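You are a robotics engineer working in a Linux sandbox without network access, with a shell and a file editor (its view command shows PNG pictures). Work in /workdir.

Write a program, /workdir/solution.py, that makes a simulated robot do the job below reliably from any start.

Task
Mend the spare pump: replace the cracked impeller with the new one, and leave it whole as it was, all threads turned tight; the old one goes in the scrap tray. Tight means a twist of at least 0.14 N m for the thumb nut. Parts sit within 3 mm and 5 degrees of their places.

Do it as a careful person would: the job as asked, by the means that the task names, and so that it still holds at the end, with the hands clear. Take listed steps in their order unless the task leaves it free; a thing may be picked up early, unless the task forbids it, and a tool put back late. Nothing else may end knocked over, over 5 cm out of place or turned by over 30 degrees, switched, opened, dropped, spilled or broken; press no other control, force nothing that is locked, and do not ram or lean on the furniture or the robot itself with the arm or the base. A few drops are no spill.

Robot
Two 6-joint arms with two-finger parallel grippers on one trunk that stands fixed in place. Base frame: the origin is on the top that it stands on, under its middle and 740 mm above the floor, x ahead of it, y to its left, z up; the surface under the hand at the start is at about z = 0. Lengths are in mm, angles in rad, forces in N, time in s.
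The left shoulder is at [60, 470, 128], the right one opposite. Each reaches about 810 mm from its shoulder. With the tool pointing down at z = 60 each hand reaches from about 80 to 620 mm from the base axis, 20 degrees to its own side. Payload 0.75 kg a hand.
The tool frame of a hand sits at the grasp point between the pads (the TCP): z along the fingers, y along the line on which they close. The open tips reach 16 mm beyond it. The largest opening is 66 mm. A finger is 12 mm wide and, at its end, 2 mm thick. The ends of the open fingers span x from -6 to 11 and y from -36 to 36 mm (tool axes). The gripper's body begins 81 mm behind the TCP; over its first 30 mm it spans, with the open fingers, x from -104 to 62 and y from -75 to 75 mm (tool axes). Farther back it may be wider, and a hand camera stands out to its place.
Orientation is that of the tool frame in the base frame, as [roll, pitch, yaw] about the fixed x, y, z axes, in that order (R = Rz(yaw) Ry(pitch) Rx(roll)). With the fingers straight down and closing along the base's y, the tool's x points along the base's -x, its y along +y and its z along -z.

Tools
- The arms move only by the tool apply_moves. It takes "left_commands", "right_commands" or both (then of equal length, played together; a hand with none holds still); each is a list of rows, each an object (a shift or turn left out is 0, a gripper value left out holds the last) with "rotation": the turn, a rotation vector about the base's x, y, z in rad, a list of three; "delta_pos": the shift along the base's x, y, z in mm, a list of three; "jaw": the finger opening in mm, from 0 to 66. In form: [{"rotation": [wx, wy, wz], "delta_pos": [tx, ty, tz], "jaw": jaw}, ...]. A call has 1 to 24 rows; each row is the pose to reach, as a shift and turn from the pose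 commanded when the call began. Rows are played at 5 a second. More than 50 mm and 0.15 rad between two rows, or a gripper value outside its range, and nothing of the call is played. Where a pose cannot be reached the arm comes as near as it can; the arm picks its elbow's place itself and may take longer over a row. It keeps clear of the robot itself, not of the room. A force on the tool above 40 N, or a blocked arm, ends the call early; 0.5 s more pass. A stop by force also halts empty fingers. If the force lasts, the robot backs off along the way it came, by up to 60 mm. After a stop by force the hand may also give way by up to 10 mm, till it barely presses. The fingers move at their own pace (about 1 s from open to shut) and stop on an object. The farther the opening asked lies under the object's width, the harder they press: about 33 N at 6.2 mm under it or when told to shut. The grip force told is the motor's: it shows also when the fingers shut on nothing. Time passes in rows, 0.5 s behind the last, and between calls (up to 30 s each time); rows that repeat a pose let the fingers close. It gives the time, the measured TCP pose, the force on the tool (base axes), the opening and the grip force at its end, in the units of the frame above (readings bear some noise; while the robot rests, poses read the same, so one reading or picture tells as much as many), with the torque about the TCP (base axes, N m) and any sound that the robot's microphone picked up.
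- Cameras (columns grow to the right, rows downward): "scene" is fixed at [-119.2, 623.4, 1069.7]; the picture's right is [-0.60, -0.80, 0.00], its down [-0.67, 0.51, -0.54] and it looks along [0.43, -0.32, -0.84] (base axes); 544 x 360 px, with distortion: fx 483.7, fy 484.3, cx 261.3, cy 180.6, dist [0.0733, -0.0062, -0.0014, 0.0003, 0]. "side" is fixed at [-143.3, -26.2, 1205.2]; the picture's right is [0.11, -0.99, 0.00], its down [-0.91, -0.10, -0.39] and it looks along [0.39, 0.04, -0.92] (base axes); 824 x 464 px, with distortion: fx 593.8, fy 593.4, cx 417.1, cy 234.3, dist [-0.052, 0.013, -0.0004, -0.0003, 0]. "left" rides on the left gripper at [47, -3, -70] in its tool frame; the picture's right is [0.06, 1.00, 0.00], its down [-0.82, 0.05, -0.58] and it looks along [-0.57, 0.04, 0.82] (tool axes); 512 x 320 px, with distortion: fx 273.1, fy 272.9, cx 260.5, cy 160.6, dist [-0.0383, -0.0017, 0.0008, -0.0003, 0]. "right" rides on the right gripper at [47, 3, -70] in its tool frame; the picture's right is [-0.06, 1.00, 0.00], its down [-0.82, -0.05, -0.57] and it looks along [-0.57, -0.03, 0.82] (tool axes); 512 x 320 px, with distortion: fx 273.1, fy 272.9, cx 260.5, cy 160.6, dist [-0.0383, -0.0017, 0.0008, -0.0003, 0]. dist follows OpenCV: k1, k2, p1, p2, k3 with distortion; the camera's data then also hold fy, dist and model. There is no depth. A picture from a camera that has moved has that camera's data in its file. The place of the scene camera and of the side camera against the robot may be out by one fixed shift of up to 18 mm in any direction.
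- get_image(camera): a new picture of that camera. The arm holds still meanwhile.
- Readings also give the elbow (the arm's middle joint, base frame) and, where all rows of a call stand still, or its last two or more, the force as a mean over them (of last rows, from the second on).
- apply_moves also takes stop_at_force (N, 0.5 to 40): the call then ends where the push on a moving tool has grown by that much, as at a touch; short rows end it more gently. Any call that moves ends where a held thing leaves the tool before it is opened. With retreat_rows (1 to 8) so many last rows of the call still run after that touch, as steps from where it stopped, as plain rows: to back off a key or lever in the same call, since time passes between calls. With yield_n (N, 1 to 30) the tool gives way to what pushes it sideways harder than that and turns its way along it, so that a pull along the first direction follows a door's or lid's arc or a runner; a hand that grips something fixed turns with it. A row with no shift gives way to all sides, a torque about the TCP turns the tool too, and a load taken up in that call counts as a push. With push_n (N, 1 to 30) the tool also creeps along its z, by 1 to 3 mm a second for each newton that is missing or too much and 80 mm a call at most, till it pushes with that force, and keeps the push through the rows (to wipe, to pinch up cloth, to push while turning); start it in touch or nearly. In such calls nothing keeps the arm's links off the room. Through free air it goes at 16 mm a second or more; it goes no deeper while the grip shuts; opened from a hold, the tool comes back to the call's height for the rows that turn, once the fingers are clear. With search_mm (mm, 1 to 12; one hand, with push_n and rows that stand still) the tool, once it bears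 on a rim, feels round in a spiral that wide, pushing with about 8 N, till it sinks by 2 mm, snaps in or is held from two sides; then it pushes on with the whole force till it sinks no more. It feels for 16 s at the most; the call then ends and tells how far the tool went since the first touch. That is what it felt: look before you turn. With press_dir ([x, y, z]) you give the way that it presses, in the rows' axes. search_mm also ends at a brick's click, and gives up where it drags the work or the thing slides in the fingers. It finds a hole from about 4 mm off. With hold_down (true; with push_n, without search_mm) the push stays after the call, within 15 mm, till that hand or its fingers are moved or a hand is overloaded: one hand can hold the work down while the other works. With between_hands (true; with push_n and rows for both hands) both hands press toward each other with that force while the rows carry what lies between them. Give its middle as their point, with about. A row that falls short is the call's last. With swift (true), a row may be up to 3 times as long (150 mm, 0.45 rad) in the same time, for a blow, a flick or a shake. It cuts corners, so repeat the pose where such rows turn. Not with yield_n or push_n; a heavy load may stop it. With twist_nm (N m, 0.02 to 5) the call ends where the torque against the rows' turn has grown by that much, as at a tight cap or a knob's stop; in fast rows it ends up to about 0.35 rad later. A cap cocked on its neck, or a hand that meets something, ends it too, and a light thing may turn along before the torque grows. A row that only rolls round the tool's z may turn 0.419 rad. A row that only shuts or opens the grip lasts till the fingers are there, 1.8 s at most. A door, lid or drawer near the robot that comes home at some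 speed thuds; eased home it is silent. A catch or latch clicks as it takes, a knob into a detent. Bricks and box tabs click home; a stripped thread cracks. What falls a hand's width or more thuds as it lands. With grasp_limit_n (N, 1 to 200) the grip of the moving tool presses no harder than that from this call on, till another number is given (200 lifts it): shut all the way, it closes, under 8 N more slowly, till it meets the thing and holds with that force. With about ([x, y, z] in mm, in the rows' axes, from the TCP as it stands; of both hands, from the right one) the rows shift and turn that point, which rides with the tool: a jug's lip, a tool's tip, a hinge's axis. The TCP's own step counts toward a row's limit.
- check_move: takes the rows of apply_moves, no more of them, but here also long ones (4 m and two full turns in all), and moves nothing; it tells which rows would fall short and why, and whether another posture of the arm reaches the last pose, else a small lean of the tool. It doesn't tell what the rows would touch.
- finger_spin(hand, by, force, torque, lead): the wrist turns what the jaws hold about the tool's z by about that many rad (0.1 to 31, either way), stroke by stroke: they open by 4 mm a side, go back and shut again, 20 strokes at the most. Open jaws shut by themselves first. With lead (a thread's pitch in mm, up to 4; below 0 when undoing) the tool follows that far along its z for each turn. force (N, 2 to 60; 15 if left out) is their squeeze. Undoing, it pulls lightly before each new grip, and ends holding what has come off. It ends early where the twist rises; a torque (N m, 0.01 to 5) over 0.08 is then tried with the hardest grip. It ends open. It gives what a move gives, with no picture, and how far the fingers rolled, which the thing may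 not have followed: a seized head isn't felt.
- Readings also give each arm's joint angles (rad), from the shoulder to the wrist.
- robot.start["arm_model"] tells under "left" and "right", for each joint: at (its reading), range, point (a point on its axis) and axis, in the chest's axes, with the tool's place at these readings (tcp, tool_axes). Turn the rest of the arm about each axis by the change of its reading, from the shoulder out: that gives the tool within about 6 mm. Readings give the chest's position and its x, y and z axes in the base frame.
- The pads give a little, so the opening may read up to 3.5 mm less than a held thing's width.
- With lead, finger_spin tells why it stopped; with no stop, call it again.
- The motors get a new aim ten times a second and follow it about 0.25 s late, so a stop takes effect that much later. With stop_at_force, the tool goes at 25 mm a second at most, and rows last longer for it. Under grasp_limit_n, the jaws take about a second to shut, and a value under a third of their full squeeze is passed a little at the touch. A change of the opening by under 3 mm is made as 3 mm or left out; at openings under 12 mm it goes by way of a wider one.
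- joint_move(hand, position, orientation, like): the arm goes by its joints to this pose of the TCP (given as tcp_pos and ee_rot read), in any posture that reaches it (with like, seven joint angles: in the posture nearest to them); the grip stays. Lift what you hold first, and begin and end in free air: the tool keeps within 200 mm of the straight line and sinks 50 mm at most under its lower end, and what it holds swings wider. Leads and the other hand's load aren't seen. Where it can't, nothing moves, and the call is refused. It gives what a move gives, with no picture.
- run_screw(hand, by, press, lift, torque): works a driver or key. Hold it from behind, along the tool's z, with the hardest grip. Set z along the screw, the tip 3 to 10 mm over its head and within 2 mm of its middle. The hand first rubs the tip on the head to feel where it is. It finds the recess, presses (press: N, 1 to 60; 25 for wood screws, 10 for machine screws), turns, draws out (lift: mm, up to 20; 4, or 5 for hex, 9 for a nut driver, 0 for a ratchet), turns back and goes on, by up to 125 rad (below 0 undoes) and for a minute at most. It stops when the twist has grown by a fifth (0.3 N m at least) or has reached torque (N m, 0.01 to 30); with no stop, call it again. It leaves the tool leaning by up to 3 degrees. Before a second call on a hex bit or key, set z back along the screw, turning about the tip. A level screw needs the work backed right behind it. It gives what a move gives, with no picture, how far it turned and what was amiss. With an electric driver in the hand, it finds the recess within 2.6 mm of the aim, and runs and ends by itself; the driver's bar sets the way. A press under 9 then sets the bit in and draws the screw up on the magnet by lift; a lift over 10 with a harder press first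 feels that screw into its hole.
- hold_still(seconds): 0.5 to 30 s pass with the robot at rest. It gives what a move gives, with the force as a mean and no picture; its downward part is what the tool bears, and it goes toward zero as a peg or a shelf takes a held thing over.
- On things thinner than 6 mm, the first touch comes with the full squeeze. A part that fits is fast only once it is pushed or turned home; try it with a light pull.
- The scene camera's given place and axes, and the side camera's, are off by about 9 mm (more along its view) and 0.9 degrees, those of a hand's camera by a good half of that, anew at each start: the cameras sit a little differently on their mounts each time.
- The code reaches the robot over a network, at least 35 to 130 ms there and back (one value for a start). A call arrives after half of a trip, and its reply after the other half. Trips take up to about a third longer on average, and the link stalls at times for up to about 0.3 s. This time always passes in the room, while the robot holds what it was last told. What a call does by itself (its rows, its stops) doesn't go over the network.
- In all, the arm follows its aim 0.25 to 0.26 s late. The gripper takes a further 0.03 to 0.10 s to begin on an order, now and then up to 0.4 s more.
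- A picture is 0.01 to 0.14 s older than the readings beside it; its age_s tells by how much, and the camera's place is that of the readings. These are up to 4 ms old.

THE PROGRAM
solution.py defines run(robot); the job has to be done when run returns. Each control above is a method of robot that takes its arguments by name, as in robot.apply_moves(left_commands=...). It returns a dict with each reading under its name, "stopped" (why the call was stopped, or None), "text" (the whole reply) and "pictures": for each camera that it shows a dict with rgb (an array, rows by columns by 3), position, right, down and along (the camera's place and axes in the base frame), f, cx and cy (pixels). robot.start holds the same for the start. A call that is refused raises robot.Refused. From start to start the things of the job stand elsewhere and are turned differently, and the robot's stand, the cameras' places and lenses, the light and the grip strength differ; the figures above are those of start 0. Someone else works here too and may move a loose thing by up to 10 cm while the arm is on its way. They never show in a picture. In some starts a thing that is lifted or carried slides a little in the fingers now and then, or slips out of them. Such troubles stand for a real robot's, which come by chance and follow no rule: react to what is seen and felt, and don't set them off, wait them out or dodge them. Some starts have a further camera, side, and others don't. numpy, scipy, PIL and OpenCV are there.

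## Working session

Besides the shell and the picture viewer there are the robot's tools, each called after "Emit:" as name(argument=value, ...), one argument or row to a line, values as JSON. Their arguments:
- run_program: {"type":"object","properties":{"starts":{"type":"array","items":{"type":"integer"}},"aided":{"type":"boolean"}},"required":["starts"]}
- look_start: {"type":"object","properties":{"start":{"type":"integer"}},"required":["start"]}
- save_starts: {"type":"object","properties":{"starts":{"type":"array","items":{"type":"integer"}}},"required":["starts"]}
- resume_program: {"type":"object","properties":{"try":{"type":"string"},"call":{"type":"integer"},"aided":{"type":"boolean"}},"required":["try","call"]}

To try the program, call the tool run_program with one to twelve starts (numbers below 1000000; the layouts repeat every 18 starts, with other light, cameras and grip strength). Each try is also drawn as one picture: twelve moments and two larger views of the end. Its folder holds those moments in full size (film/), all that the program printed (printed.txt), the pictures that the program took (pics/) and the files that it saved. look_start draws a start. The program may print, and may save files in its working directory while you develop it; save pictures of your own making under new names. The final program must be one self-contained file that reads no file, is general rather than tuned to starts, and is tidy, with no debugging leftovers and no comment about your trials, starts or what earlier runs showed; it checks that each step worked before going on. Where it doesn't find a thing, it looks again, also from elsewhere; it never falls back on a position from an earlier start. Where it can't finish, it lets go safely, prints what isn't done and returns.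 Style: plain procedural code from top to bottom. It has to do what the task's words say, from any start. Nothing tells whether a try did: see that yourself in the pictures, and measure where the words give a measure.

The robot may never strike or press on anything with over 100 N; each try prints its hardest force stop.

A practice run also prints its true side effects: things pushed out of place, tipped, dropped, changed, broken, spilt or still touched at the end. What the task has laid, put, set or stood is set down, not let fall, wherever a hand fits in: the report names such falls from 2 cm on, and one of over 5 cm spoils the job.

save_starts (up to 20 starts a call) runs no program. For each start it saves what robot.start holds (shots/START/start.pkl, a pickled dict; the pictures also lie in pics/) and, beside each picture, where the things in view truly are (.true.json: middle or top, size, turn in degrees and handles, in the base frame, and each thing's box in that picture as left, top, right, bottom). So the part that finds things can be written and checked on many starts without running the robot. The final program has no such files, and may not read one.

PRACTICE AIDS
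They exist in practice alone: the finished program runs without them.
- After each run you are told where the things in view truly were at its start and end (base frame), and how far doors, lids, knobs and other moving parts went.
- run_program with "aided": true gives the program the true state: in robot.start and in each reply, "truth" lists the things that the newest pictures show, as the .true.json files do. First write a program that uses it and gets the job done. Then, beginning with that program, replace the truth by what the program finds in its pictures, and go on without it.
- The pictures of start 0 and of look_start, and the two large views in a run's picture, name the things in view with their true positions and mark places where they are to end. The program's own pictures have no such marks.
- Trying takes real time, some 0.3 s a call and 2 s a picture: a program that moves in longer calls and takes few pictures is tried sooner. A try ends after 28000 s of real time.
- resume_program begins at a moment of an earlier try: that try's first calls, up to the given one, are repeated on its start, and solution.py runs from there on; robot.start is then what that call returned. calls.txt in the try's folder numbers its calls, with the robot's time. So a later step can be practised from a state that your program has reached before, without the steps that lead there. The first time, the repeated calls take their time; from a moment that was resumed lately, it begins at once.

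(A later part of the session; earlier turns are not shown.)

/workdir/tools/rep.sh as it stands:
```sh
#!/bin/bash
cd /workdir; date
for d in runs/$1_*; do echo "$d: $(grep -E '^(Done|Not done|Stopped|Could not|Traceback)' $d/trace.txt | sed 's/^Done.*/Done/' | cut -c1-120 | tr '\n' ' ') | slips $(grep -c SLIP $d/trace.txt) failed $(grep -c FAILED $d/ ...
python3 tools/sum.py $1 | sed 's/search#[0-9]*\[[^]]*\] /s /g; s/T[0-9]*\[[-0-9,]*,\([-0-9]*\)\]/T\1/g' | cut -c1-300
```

```bash
cd /workdir && tools/rep.sh 097
```

```text
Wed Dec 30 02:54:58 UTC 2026
runs/097_start1006: Done  | slips 0 failed 0 | pop snap 
runs/097_start1007: Done  | slips 0 failed 0 | pop snap 
runs/097_start2018: Done  | slips 0 failed 0 | pop snap  
runs/097_start2019: Done  | slips 0 failed 0 | pop snap 
runs/097_start3020: Done  | slips 0 failed 0 | pop snap 
runs/097_start3021: Done  | slips 0 failed 0 | pop snap 
runs/097_start4012: Done  | slips 1 failed 1 | thud  pop snap 
runs/097_start4013: Stopped: the arm met something on its way. Not done: put the new impeller on; put the cap on; put the housing on; turn the first nut tight; turn the second nut tig  | slips 0 failed 3 | pop 
runs/097_start5014: Done  | slips 0 failed 0 | pop snap  
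runs/097_start5015: Done  | slips 0 failed 0 | pop snap 
runs/097_start6016: Done  | slips 0 failed 0 | pop snap 
runs/097_start6017: Done  | slips 0 failed 0 | pop snap 
097_start1006 r0.2 r-0.2 r0.2 s T28 r0.8 s T7 T28 r-0.5 T20 T28 r-0.4 DONE
097_start1007 s r0.0 r-0.3 r0.2 s T25 r0.8 s T30 r0.8 s T20 r0.4 DONE
097_start2018 s r0.2 s r-0.1 r0.1 s T28 r0.6 s T26 r0.2 T24 r0.4 DONE
097_start2019 s r0.2 r-0.2 r0.1 WIDE T28 r-0.2 T25 r0.1 T22 r0.0 DONE
097_start3020 r0.1 r-0.4 r0.1 T24 r0.5 s T25 r0.1 s T4 T29 r0.2 DONE
097_start3021 s r0.4 r-0.2 r0.2 s T25 r0.3 s T25 r0.2 s T26 r0.4 DONE
097_start4012 #163 apply_moves | heard: thud / stopped in row 1 (left hand let_go163 SLIP second nut at [133.02 47.08 177.13] rel [-18.88 45.75] after let_go163 rNONE#167 WIDE r0.1 r-0.1 #481 FAILED the housing does not show upright between the fingers <- run see_through close_up push_on insert let_
097_start4013 WIDE MISS#356 #368 FAILED the arm met something on its way <- see_through push_on fetch travel go let_go368 MISS#384 #396 FAILED the arm met something on its way <- see_through push_on fetch travel go let_go396 MISS#413 #424 FAILED the arm met something on its way <- see_through push_o
097_start5014 s r0.2 s r-0.2 r0.1 T24 r0.2 s T25 r0.3 T24 r1.1 DONE
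097_start5015 FORCE #349 push_on at 41 N r0.3 r-0.0 r0.1 s T29 r0.4 s T27 r0.4 s T25 r0.4 DONE
097_start6016 r0.4 r-0.0 r0.1 s T6 T22 r-0.1 s T5 T26 r0.5 T29 r0.9 DONE
097_start6017 s r0.2 r-0.1 r0.0 T22 r0.4 s T24 r0.2 s T26 r0.5 DONE
```

```bash
cd /workdir && ls runs/097_start4013 | head -50 && tail -60 runs/097_start4013/trace.txt | cut -c1-220 && cat runs/097_start4013/printed.txt | tail
```

```text
calls.txt
ck_128.pkl
ck_139.pkl
ck_17.pkl
ck_191.pkl
ck_202.pkl
ck_219.pkl
ck_230.pkl
ck_243.pkl
ck_256.pkl
ck_265.pkl
ck_315.pkl
ck_368.pkl
ck_371.pkl
ck_396.pkl
ck_399.pkl
ck_424.pkl
ck_58.pkl
ck_71.pkl
film
film.png
log.pkl
pics
printed.txt
solution.py
trace.txt
   #277 t491 line_up()  hand [  0.33   0.12 128.39] lean [-0.06  0.06] yaw-0.1 F [-0.7, -1.7, 1.4] Tz 0.03 jaw 28.3 lead [ 2.5 -1.3 -0.8]
   #279 t493 lower_to(115.0,) 1.0 hand [  1.42   0.   115.62] lean [ 0.11 -0.14] yaw-0.1 F [0.3, -1.1, 2.9] Tz 0.01 jaw 28.3 lead [ 1.4 -1.1 -2.9]
   #280 t495 grasp() 1.0 hand [  1.59   0.08 115.06] lean [ 0.17 -0.18] yaw-0.4 F [-0.5, -2.0, 6.5] Tz 0.04 jaw 15.2 lead [ 1.2 -1.2 -2.4]
   #283 fit_grip old impeller share 0.84 [ 0.95 -0.39 30.63] tilt [0.3  0.72] yaw -180.0
   #285 t502 roll(-0.51,)  hand [  1.2    3.04 199.49] lean [-0.23  0.25] yaw28.6 F [0.0, 0.2, -4.7] Tz -0.01 jaw 15.4 lead [ 1.  -2.5  8.8]
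   #299 t523 feel_down(4,) -1.4 hand [ -20.5  -198.44   33.18] lean [ 0.12 -0.72] yaw20.4 F [0.4, -1.8, 8.8] Tz 0.01 jaw 15.2 lead [ 0.1 -0.9 -3.5]
   #304 fit_resting old impeller share 0.99 [125.63 -47.4    3.85] moved [-1.82  2.41  0.  ] tilt 0 yaw 110.7
   #309 tray_in 1 None
   #310 t536 roll(-0.6,)  hand [  -8.36 -107.77  249.19] lean [-0.16  0.3 ] yaw57.7 F [1.1, -7.2, 1.8] Tz -0.01 jaw 30.2 lead [ 1.2  2.6 10.4]
   #312 tray_in 2 None
   #313 t539 roll(1.6,)  hand [  -7.62 -106.51  251.11] lean [0.1  0.46] yaw-33.0 F [-0.5, 0.7, -1.5] Tz 0.0 jaw 30.2 lead [0.5 0.2 9.3]
   #315 tray_in 3 (array([136., -68.]), '90')
CK 315 == push_on new impeller 
   #318 fit_resting new impeller share 0.99 [152.4  279.45  -0.04] moved [0.4  3.45 0.  ] tilt 0 yaw 72.0
   #321 t550 roll(-1.42,)  hand [-11.35 132.54 184.48] lean [-0.2  -0.23] yaw68.2 F [0.5, -0.5, -2.1] Tz 0.05 jaw 65.9 lead [ 3.1 -3.7  3.5]
   #325 fit_resting new impeller share 0.00 [152.4  279.45  -0.04] moved [0. 0. 0.] tilt 0 yaw 72.0
   #331 fit_resting new impeller share 0.00 [152.4  279.45   0.  ] moved [0. 0. 0.] tilt 0 yaw 45.0
   #333 t564 roll(2.31,)  hand [ -4.32 115.28 179.38] lean [-0.36  1.11] yaw-67.0 F [0.7, 0.7, -1.8] Tz 0.0 jaw 65.9 lead [ 0.8 -2.6  2.1]
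   #339 hinted_places yellow [[156.0, 336.0]]
   #340 t571 roll(-2.3,)  hand [-192.38   66.82  237.8 ] lean [-0.37  0.13] yaw19.3 F [-1.7, -3.3, 2.0] Tz 0.06 jaw 65.9 lead [1.5 0.1 1.4]
   likely new impeller [array([149.31, 340.64])]
   #345 fit_resting new impeller share 0.98 [150.46 341.01  -0.04] moved [1.16 0.37 0.  ] tilt 0 yaw 67.4
   #347 t594 roll(1.75,)  hand [ -3.66 177.3  177.05] lean [-0.33  0.9 ] yaw-25.9 F [-0.9, 2.6, -2.3] Tz -0.01 jaw 65.9 lead [ 2.5 -3.3  2.5]
   #350 fit_resting new impeller share 0.99 [150.43 342.33  -0.04] moved [-0.03  1.32  0.  ] tilt 0 yaw 67.5
   #355 t605 line_up()  hand [  0.56 193.11  44.83] lean [ 0.3  -0.25] yaw-22.4 F [0.2, -0.1, 3.4] Tz -0.01 jaw 30.0 lead [ 2.6 -1.5 -1.9]
   #356 apply_moves | left hand out of reach, approached as far as the arm can: row 2 (row 2: the arm would meet the robot's body; short by 3.0 mm and 0.0 rad)
   #356 t606 lower_to(29.96,) 0.0 hand [  0.33 193.43  40.35] lean [0.1  0.03] yaw-22.4 F [0.3, 0.1, 2.5] Tz 0.03 jaw 30.0 lead [0. 0. 0.]
   #361 t614 roll(-1.76,)  hand [  0.87 193.88 186.15] lean [0.22 0.21] yaw78.1 F [0.8, -1.3, -1.0] Tz -0.01 jaw 30.0 lead [-0.6 -0.3  2.9]
   #364 fit_resting new impeller share 0.97 [149.77 341.49  -0.07] moved [-0.69  0.48  0.  ] tilt 0 yaw 67.2
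   #366 t621 roll(3.34,)  hand [ -1.71 170.92 178.19] lean [-0.87  0.33] yaw-117.4 F [-1.4, 0.7, -2.5] Tz -0.02 jaw 65.9 lead [-0.4 -0.3  3.4]
   #368 apply_moves | left hand out of reach, approached as far as the arm can: row 7 (row 7: the arm would meet the robot's body; short by 8.0 mm and 0.0 rad)
   #368 FAILED the arm met something on its way <- see_through push_on fetch travel go
CK 368 == let_go 
CK 371 == push_on new impeller 
   #373 t630 roll(1.31,)  hand [ -1.08 195.47 185.44] lean [0.03 0.07] yaw172.5 F [-0.5, -0.1, -1.7] Tz -0.02 jaw 30.0 lead [ 3.1 -2.5  6. ]
   #377 fit_resting new impeller share 0.97 [151.75 341.95  -0.16] moved [1.97 0.47 0.  ] tilt 0 yaw 67.5
   #379 t639 roll(-2.88,)  hand [ 17.54 192.41 181.23] lean [-0.46  0.1 ] yaw-19.1 F [1.8, -1.8, 0.1] Tz 0.01 jaw 65.9 lead [ 2.7 -2.2  4.5]
   #382 fit_resting new impeller share 1.00 [150.57 342.51  -0.17] moved [-1.17  0.55  0.  ] tilt 0 yaw 67.4
   #383 t644 line_up()  hand [  0.94 193.05  44.41] lean [-0.33  0.08] yaw-22.7 F [0.2, -1.1, 2.2] Tz -0.03 jaw 30.0 lead [ 2.7 -1.6 -2. ]
   #384 apply_moves | left hand out of reach, approached as far as the arm can: row 2 (row 2: the arm would meet the robot's body; short by 4.0 mm and 0.0 rad)
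   #384 t645 lower_to(29.83,) 0.0 hand [  0.68 193.42  41.63] lean [-0.33  0.08] yaw-22.7 F [0.6, -0.9, 2.2] Tz -0.02 jaw 30.0 lead [0. 0. 0.]
   #389 t652 roll(-1.77,)  hand [  0.2  195.65 186.63] lean [0.08 0.11] yaw78.4 F [0.6, -1.0, -2.0] Tz 0.0 jaw 30.0 lead [ 0.2 -1.8  4.1]
   #392 fit_resting new impeller share 0.97 [149.89 341.72  -0.06] moved [-1.85 -0.24  0.  ] tilt 0 yaw 67.3
   #396 apply_moves | left hand out of reach, approached as far as the arm can: row 6 (row 6: the arm would meet the robot's body; short by 4.0 mm and 0.0 rad)
   #396 FAILED the arm met something on its way <- see_through push_on fetch travel go
CK 396 == let_go 
CK 399 == push_on new impeller 
   #403 fit_resting new impeller share 0.99 [150.39 341.45  -0.07] moved [ 0.5  -0.27  0.  ] tilt 0 yaw 67.3
   #405 t673 roll(1.77,)  hand [ -2.64 171.27 178.19] lean [-0.57  0.76] yaw-27.5 F [0.9, -1.0, -2.1] Tz 0.0 jaw 65.9 lead [ 1.3 -0.4  5.6]
   #408 fit_resting new impeller share 0.98 [150.61 342.41  -0.  ] moved [0.22 0.96 0.  ] tilt 0 yaw 67.5
   #412 t683 line_up()  hand [  1.63 193.47  44.71] lean [ 0.02 -0.02] yaw-22.2 F [-0.2, -0.4, 2.2] Tz 0.03 jaw 30.0 lead [ 2.7 -1.6 -1.9]
   #413 apply_moves | left hand out of reach, approached as far as the arm can: row 2 (row 2: the arm would meet the robot's body; short by 4.0 mm and 0.0 rad)
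   #413 t684 lower_to(30.0,) 0.0 hand [  2.04 193.17  41.63] lean [ 0.02 -0.02] yaw-22.2 F [-0.2, -0.1, 2.4] Tz -0.02 jaw 30.0 lead [0. 0. 0.]
   #418 t691 roll(-1.76,)  hand [ -0.5  195.91 185.89] lean [0.16 0.09] yaw78.6 F [-0.5, 0.7, -3.1] Tz 0.01 jaw 30.0 lead [ 1.5 -1.3  6.2]
   #421 fit_resting new impeller share 1.00 [150.08 341.67  -0.08] moved [-0.31  0.21  0.  ] tilt 0 yaw 67.3
   #424 apply_moves | left hand out of reach, approached as far as the arm can: row 7 (row 7: the arm would meet the robot's body; short by 15.0 mm and 0.0 rad)
   #424 FAILED the arm met something on its way <- see_through push_on fetch travel go
Stopped: the arm met something on its way.
CK 424 == let_go 
Not done: put the new impeller on; put the cap on; put the housing on; turn the first nut tight; turn the second nut tight; turn the third nut tight.
```

```bash
cd /workdir && wc -l src/*.py && cat src/10_head.py src/40_arm.py
```

```text
  100 src/10_head.py
  198 src/20_vision.py
  106 src/30_shapes.py
  249 src/40_arm.py
  207 src/50_calib.py
  159 src/60_table.py
  871 src/70_steps.py
   68 src/dev.py
   37 src/x0.py
    3 src/x1.py
   24 src/x2.py
   17 src/x3.py
   56 src/x4.py
   25 src/x5.py
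   13 src/x6.py
   16 src/x7.py
    8 src/x8.py
 2157 total
"""Replace the pump's impeller with the left hand, guided by its camera.

Lengths are in mm and angles in rad. Poses are 4x4 matrices in the base frame.
The frame of each part has its origin on the part's axis, at its underside.
"""
from types import SimpleNamespace

import cv2
import numpy as np
from numpy.linalg import inv, norm
from scipy import ndimage
from scipy.optimize import least_squares
from scipy.spatial.transform import Rotation

# The pump, in its own frame: origin on the table under the shaft, outlet toward -x.
PLATE = 17.0
DECK = 83.0
STUD_ANGLES = np.radians([0.0, 115.0, -115.0])
STUD_CIRCLE = 48.0
NUT_SEAT = 123.7
OVER_ALL = 168.0
PITCH = 0.8
THREAD = 4.9
TIGHT = 0.21

# The hand.
DOWN = np.diag([-1.0, 1.0, -1.0])
TIP = 16.0
JOINTS = [0, 1, 3, 4, 5, 6]
SHAKE = np.array([8.0, 0.0, 0.0, 8.0, 0.0, 25.0]) / 1000
SAG = np.array([0.0, -5.0, -7.0, 0.0, 0.0, 0.0]) / 1000
# Boxes round the shut fingers, and round the camera, rail and bracket: height over the TCP, back, front, half width.
FINGER_BOXES = [(-TIP, -11, 6, 6), (0, -16, 13, 15), (15, -21, 20, 22), (30, -26, 26, 29)]
BODY_BOXES = [(54, -63, 0, 18), (66, -24, 24, 76), (81, -35, 108, 24), (140, -35, 35, 35)]

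# How far the fingers may slant at the table with the camera, or with the bracket, on the low side.
SLANTS = (0.78, -0.63)
# A part that is tilted by more than this is put right before it is picked up.
ASKEW = 0.12

S = SimpleNamespace()


class Failed(Exception):
    """A step did not work and cannot be put right."""


class Slipped(Failed):
    """The held part has left the fingers."""


# ---------------------------------------------------------------- geometry

def frame(rotation=np.eye(3), origin=(0, 0, 0)):
    pose = np.eye(4)
    pose[:3, :3] = rotation
    pose[:3, 3] = origin
    return pose


def shift(x=0.0, y=0.0, z=0.0):
    return frame(origin=(x, y, z))


def turn(vector):
    return Rotation.from_rotvec(vector).as_matrix()


def spin(angle):
    return frame(turn([0, 0, angle]))


def rotvec(matrix):
    return Rotation.from_matrix(matrix[:3, :3]).as_rotvec()


def nudge(six):
    return frame(turn(six[:3]), six[3:])


def apply(pose, points):
    return np.asarray(points, float) @ pose[:3, :3].T + pose[:3, 3]


def heading(pose):
    return np.arctan2(pose[1, 0], pose[0, 0])


def wrap(angle, period=2 * np.pi):
    return (angle + period / 2) % period - period / 2


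def hand_down(position, yaw):
    """The tool pointing straight down, its camera looking toward the direction yaw."""
    return frame(turn([0, 0, yaw]) @ DOWN, position)


def hand_yaw(pose):
    return np.arctan2(-pose[0, 1], pose[1, 1])


# ---------------------------------------------------------------- the arm

def arm(joints):
    """The tool's pose at these joint angles, and its Jacobian (turn first, then shift)."""
    pose, axes, points = shift(*S.chest), [], []
    for angle, index in zip(joints, JOINTS):
        axis = np.array(S.model["axis"][index]) / norm(S.model["axis"][index])
        point = np.array(S.model["point"][index])
        axes.append(pose[:3, :3] @ axis)
        points.append(apply(pose, point))
        rotation = turn(axis * (angle - S.model["at"][index]))
        pose = pose @ frame(rotation, point - rotation @ point)
    pose = pose @ frame(turn(rotvec(np.array(S.model["tool_axes"]).T)), S.model["tcp"])
    return pose, np.vstack([np.transpose(axes), np.cross(axes, pose[:3, 3] - np.array(points)).T])


def difference(goal, pose):
    return np.r_[rotvec(goal[:3, :3] @ pose[:3, :3].T), goal[:3, 3] - pose[:3, 3]]


def true_pose(joints):
    """Where the tool really is at these joint readings."""
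    return S.correction @ arm(joints + S.offsets)[0]


def hand():
    return true_pose(S.joints)


def outward(point):
    """The direction from the shoulder to a point: the hand's yaw with the wrist in mid range."""
    return np.arctan2(point[1] - S.shoulder[1], point[0] - S.shoulder[0])


def hand_at(position, twist):
    """The tool pointing down, with the wrist turned by the twist from mid range."""
    return hand_down(position, outward(position) + twist)


def slanted(pose, slant):
    """An upright pose of the hand, swung about its pads so that the fingers slant away from the camera."""
    pads = shift(2.5, 0, 10)
    return pose @ shift(z=10) @ frame(turn([0, -slant, 0])) @ inv(pads) if slant else pose


def twist_of(pose):
    return wrap(hand_yaw(pose) - outward(pose[:3, 3]))


def joints_for(goal, near=None):
    """The joint readings that put the tool at the goal, or None where it is out of reach."""
    goal = inv(S.correction) @ goal
    if near is None:
        near = np.array([-outward(goal[:3, 3]), 0.1, 1.7, 0, 1.35, twist_of(goal)])
    joints = near + S.offsets
    for _ in range(25):
        pose, jacobian = arm(joints)
        error = difference(goal, pose)
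        if norm(error * [200, 200, 200, 1, 1, 1]) < 0.01:
            joints = joints - S.offsets
            joints[5] = wrap(joints[5])
            return joints if np.all(joints > S.limits[:, 0]) and np.all(joints < S.limits[:, 1]) else None
        step = np.linalg.solve(jacobian, error)
        joints = joints + step * min(1, 0.4 / np.abs(step).max())
    return None


def joints_at(goal):
    joints = joints_for(goal)
    if joints is None:
        raise Failed("a pose is out of the arm's reach")
    return joints


def leaned(goal):
    """The pose with the fingers leaning outward by as little as brings it well into reach."""
    out = outward(goal[:3, 3])
    for angle in np.arange(0, 0.85, 0.04):
        pose = frame(turn([angle * np.sin(out), -angle * np.cos(out), 0]) @ goal[:3, :3], goal[:3, 3])
        joints = joints_for(pose)
        if joints is not None and joints[2] > 0.5:
            return pose
    raise Failed("a pose is out of the arm's reach")


def listen(reply):
    """Keep track of whether the cap was last heard to snap on or to pop off."""
    for line in reply["text"].splitlines():
        if line.startswith("heard") and ("snap" in line or "pop" in line):
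            S.snapped = line.rfind("snap") > line.rfind("pop")
    return reply


def read(reply):
    """Take in the readings of a reply."""
    S.reply = listen(reply)
    S.joints = np.array(reply["left_joint angles"])[JOINTS]
    S.opening = reply["left_opening"]
    return reply


def has_slipped():
    return S.opening < S.width - 4


def command(rows, aim=None, **options):
    """Play rows that leave the left arm's motors with this aim. Returns why they were stopped, or None."""
    reply = read(S.robot.apply_moves(left_commands=rows, **options))
    stopped = reply["stopped"] or ("out of reach" if "out of reach" in reply["text"] else None)
    if stopped or "push_n" in options:
        S.aim = S.joints
    elif aim is not None:
        S.aim = aim
    if S.held and has_slipped():
        raise Slipped(f"the {S.held} slipped out of the fingers")
    return stopped


def play(path, jaw=None, **options):
    """Move through a list of joint angles: the motors' aim changes by as much as the readings are to."""
    aims = [S.aim]
    for aim in np.array(path) + S.aim - S.joints:
        step, change = difference(arm(aim)[0], arm(aims[-1])[0]), np.abs(aim - aims[-1])
        rows = change[5] / 0.4 if change[:5].max() < 1e-6 else max(norm(step[:3]) / 0.14, norm(step[3:]) / 45)
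        aims += list(np.linspace(aims[-1], aim, int(rows) + 2)[1:])
    for first in range(1, len(aims), 20):
        steps = [difference(arm(aim)[0], arm(S.aim)[0]) for aim in aims[first:first + 20]]
        rows = [{"rotation": step[:3].tolist(), "delta_pos": step[3:].tolist()} for step in steps]
        if jaw is not None:
            rows[0]["jaw"] = jaw
        stopped = command(rows, aims[first + len(rows) - 1], **options)
        if stopped:
            return stopped
    return None


def move(goal, step=30.0, jaw=None, **options):
    """Move the tool in a straight line. Returns why it was stopped, or None."""
    start, end = hand(), joints_at(goal)
    count = int(max(norm(goal[:3, 3] - start[:3, 3]) / step, np.abs(end - S.joints).max() / 0.08)) + 1
    path = []
    for part in np.arange(1, count + 1) / count:
        joints = S.joints + part * (end - S.joints)
        pose = true_pose(joints)
        pose[:3, 3] = start[:3, 3] + part * (goal[:3, 3] - start[:3, 3])
        on_line = joints_for(pose, joints)
        path.append(joints if on_line is None else on_line)
    return play(path, jaw, **options)


def go(goal, step=30.0, jaw=None):
    """Move through free air to within a few millimetres of a pose."""
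    for _ in range(3):
        if move(goal, step, jaw):
            raise Failed("the arm met something on its way")
        error = difference(goal, hand())
        if norm(error[3:]) < 8 and norm(error[:3]) < 0.04:
            return
    if norm(error[3:]) > 25:
        raise Failed("the arm does not get where it is sent")


def line_up(goal, depth=TIP, within=0.6):
    """Bring the point this deep along the fingers over its goal.

    Each try ends with the same short way down, so the joints' friction always pulls the same way
    and the arm trails its aim by a known amount.
    """
    target = joints_at(goal)
    away = joint_step(9) + SHAKE
    for attempt in range(9):
        aim = S.joints + (target - S.joints) * (1 if attempt < 2 else 0.7)
        if play([aim + away * part for part in (1, 1, 0.6, 0.3, 0.1, 0)]):
            raise Failed("the arm met something on its way")
        error = difference(goal @ shift(z=depth), hand() @ shift(z=depth))
        if norm(error[3:5]) < within + 0.08 * attempt and abs(error[5]) < 2.5 and norm(error[:3]) < 0.012:
            break
    S.sag, S.aim = SAG, S.joints + SAG - away / 2


def joint_step(rise):
    """The change of the joints that raises the tool by so much."""
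    return np.linalg.solve(arm(S.joints + S.offsets)[1], [0, 0, 0, 0, 0, rise])


def climb(rise, step=10.0, **options):
    """Move straight up, or down if the rise is negative."""
    goal = shift(z=rise) @ hand()
    return move(leaned(goal) if joints_for(goal) is None else goal, step, **options)


def draw_back(distance):
    """Move back along the fingers, or straight up where the arm cannot do that."""
    goal = hand() @ shift(z=-distance)
    return climb(distance) if joints_for(goal) is None else move(goal, 10)


def lower_to(height):
    """Creep down to a height of the tool. Returns whether it got there without a touch."""
    for _ in range(6):
        left = hand()[2, 3] - height
        if left < 0.7:
            return True
        if climb(-max(left - 1.5, 0.7 * left, 1.0), 4, stop_at_force=10):
            break
    return hand()[2, 3] - height < 2


def roll(angle, rest=None, **options):
    """Turn the wrist clockwise from above. Given a pose, the other joints are first aimed to come to rest there."""
    wrist = np.eye(6)[5]
    start = S.joints if rest is None else S.joints + (joints_at(rest) + S.sag - S.aim) * (1 - wrist)
    return play([start, start - angle * wrist], **options)


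def slacken():
    """Take the push off: aim the motors so that the hand would rest where it is."""
    play([2 * S.joints + S.sag - S.aim])


def set_jaw(opening):
    command([{"jaw": opening}] * 3)
    return S.opening


def held_shape():
    return placed(PARTS[S.held].shape, hand() @ S.grip) if S.held else []


def look():
    """A picture from the hand camera, with its calibrated pose and the fingers blanked out."""
    view = make_view(listen(S.robot.get_image(camera="left"))["pictures"]["left"])
    view.joints, view.opening, view.held = S.joints, S.opening, held_shape()
    return aim_view(view) if S.mount is not None else view


def aim_view(view):
    view.pose = true_pose(view.joints) @ S.mount
    fingers = np.zeros(view.blind.shape, np.uint8)
    for side in (-1, 1):
        corners = project(view, apply(inv(S.mount), finger_corners(view.opening, side)))
        outer = corners[1] + 20 * (corners[0] - corners[1])
        inner = corners[3] + 20 * (corners[4] - corners[3])
        cv2.fillPoly(fingers, [np.round([outer, *corners[1:4], inner]).astype(np.int32)], 1)
    view.fingers = fingers
    view.blind = np.maximum(view.blind, cv2.dilate(fingers, np.ones((7, 7), np.uint8)))
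    return view
```

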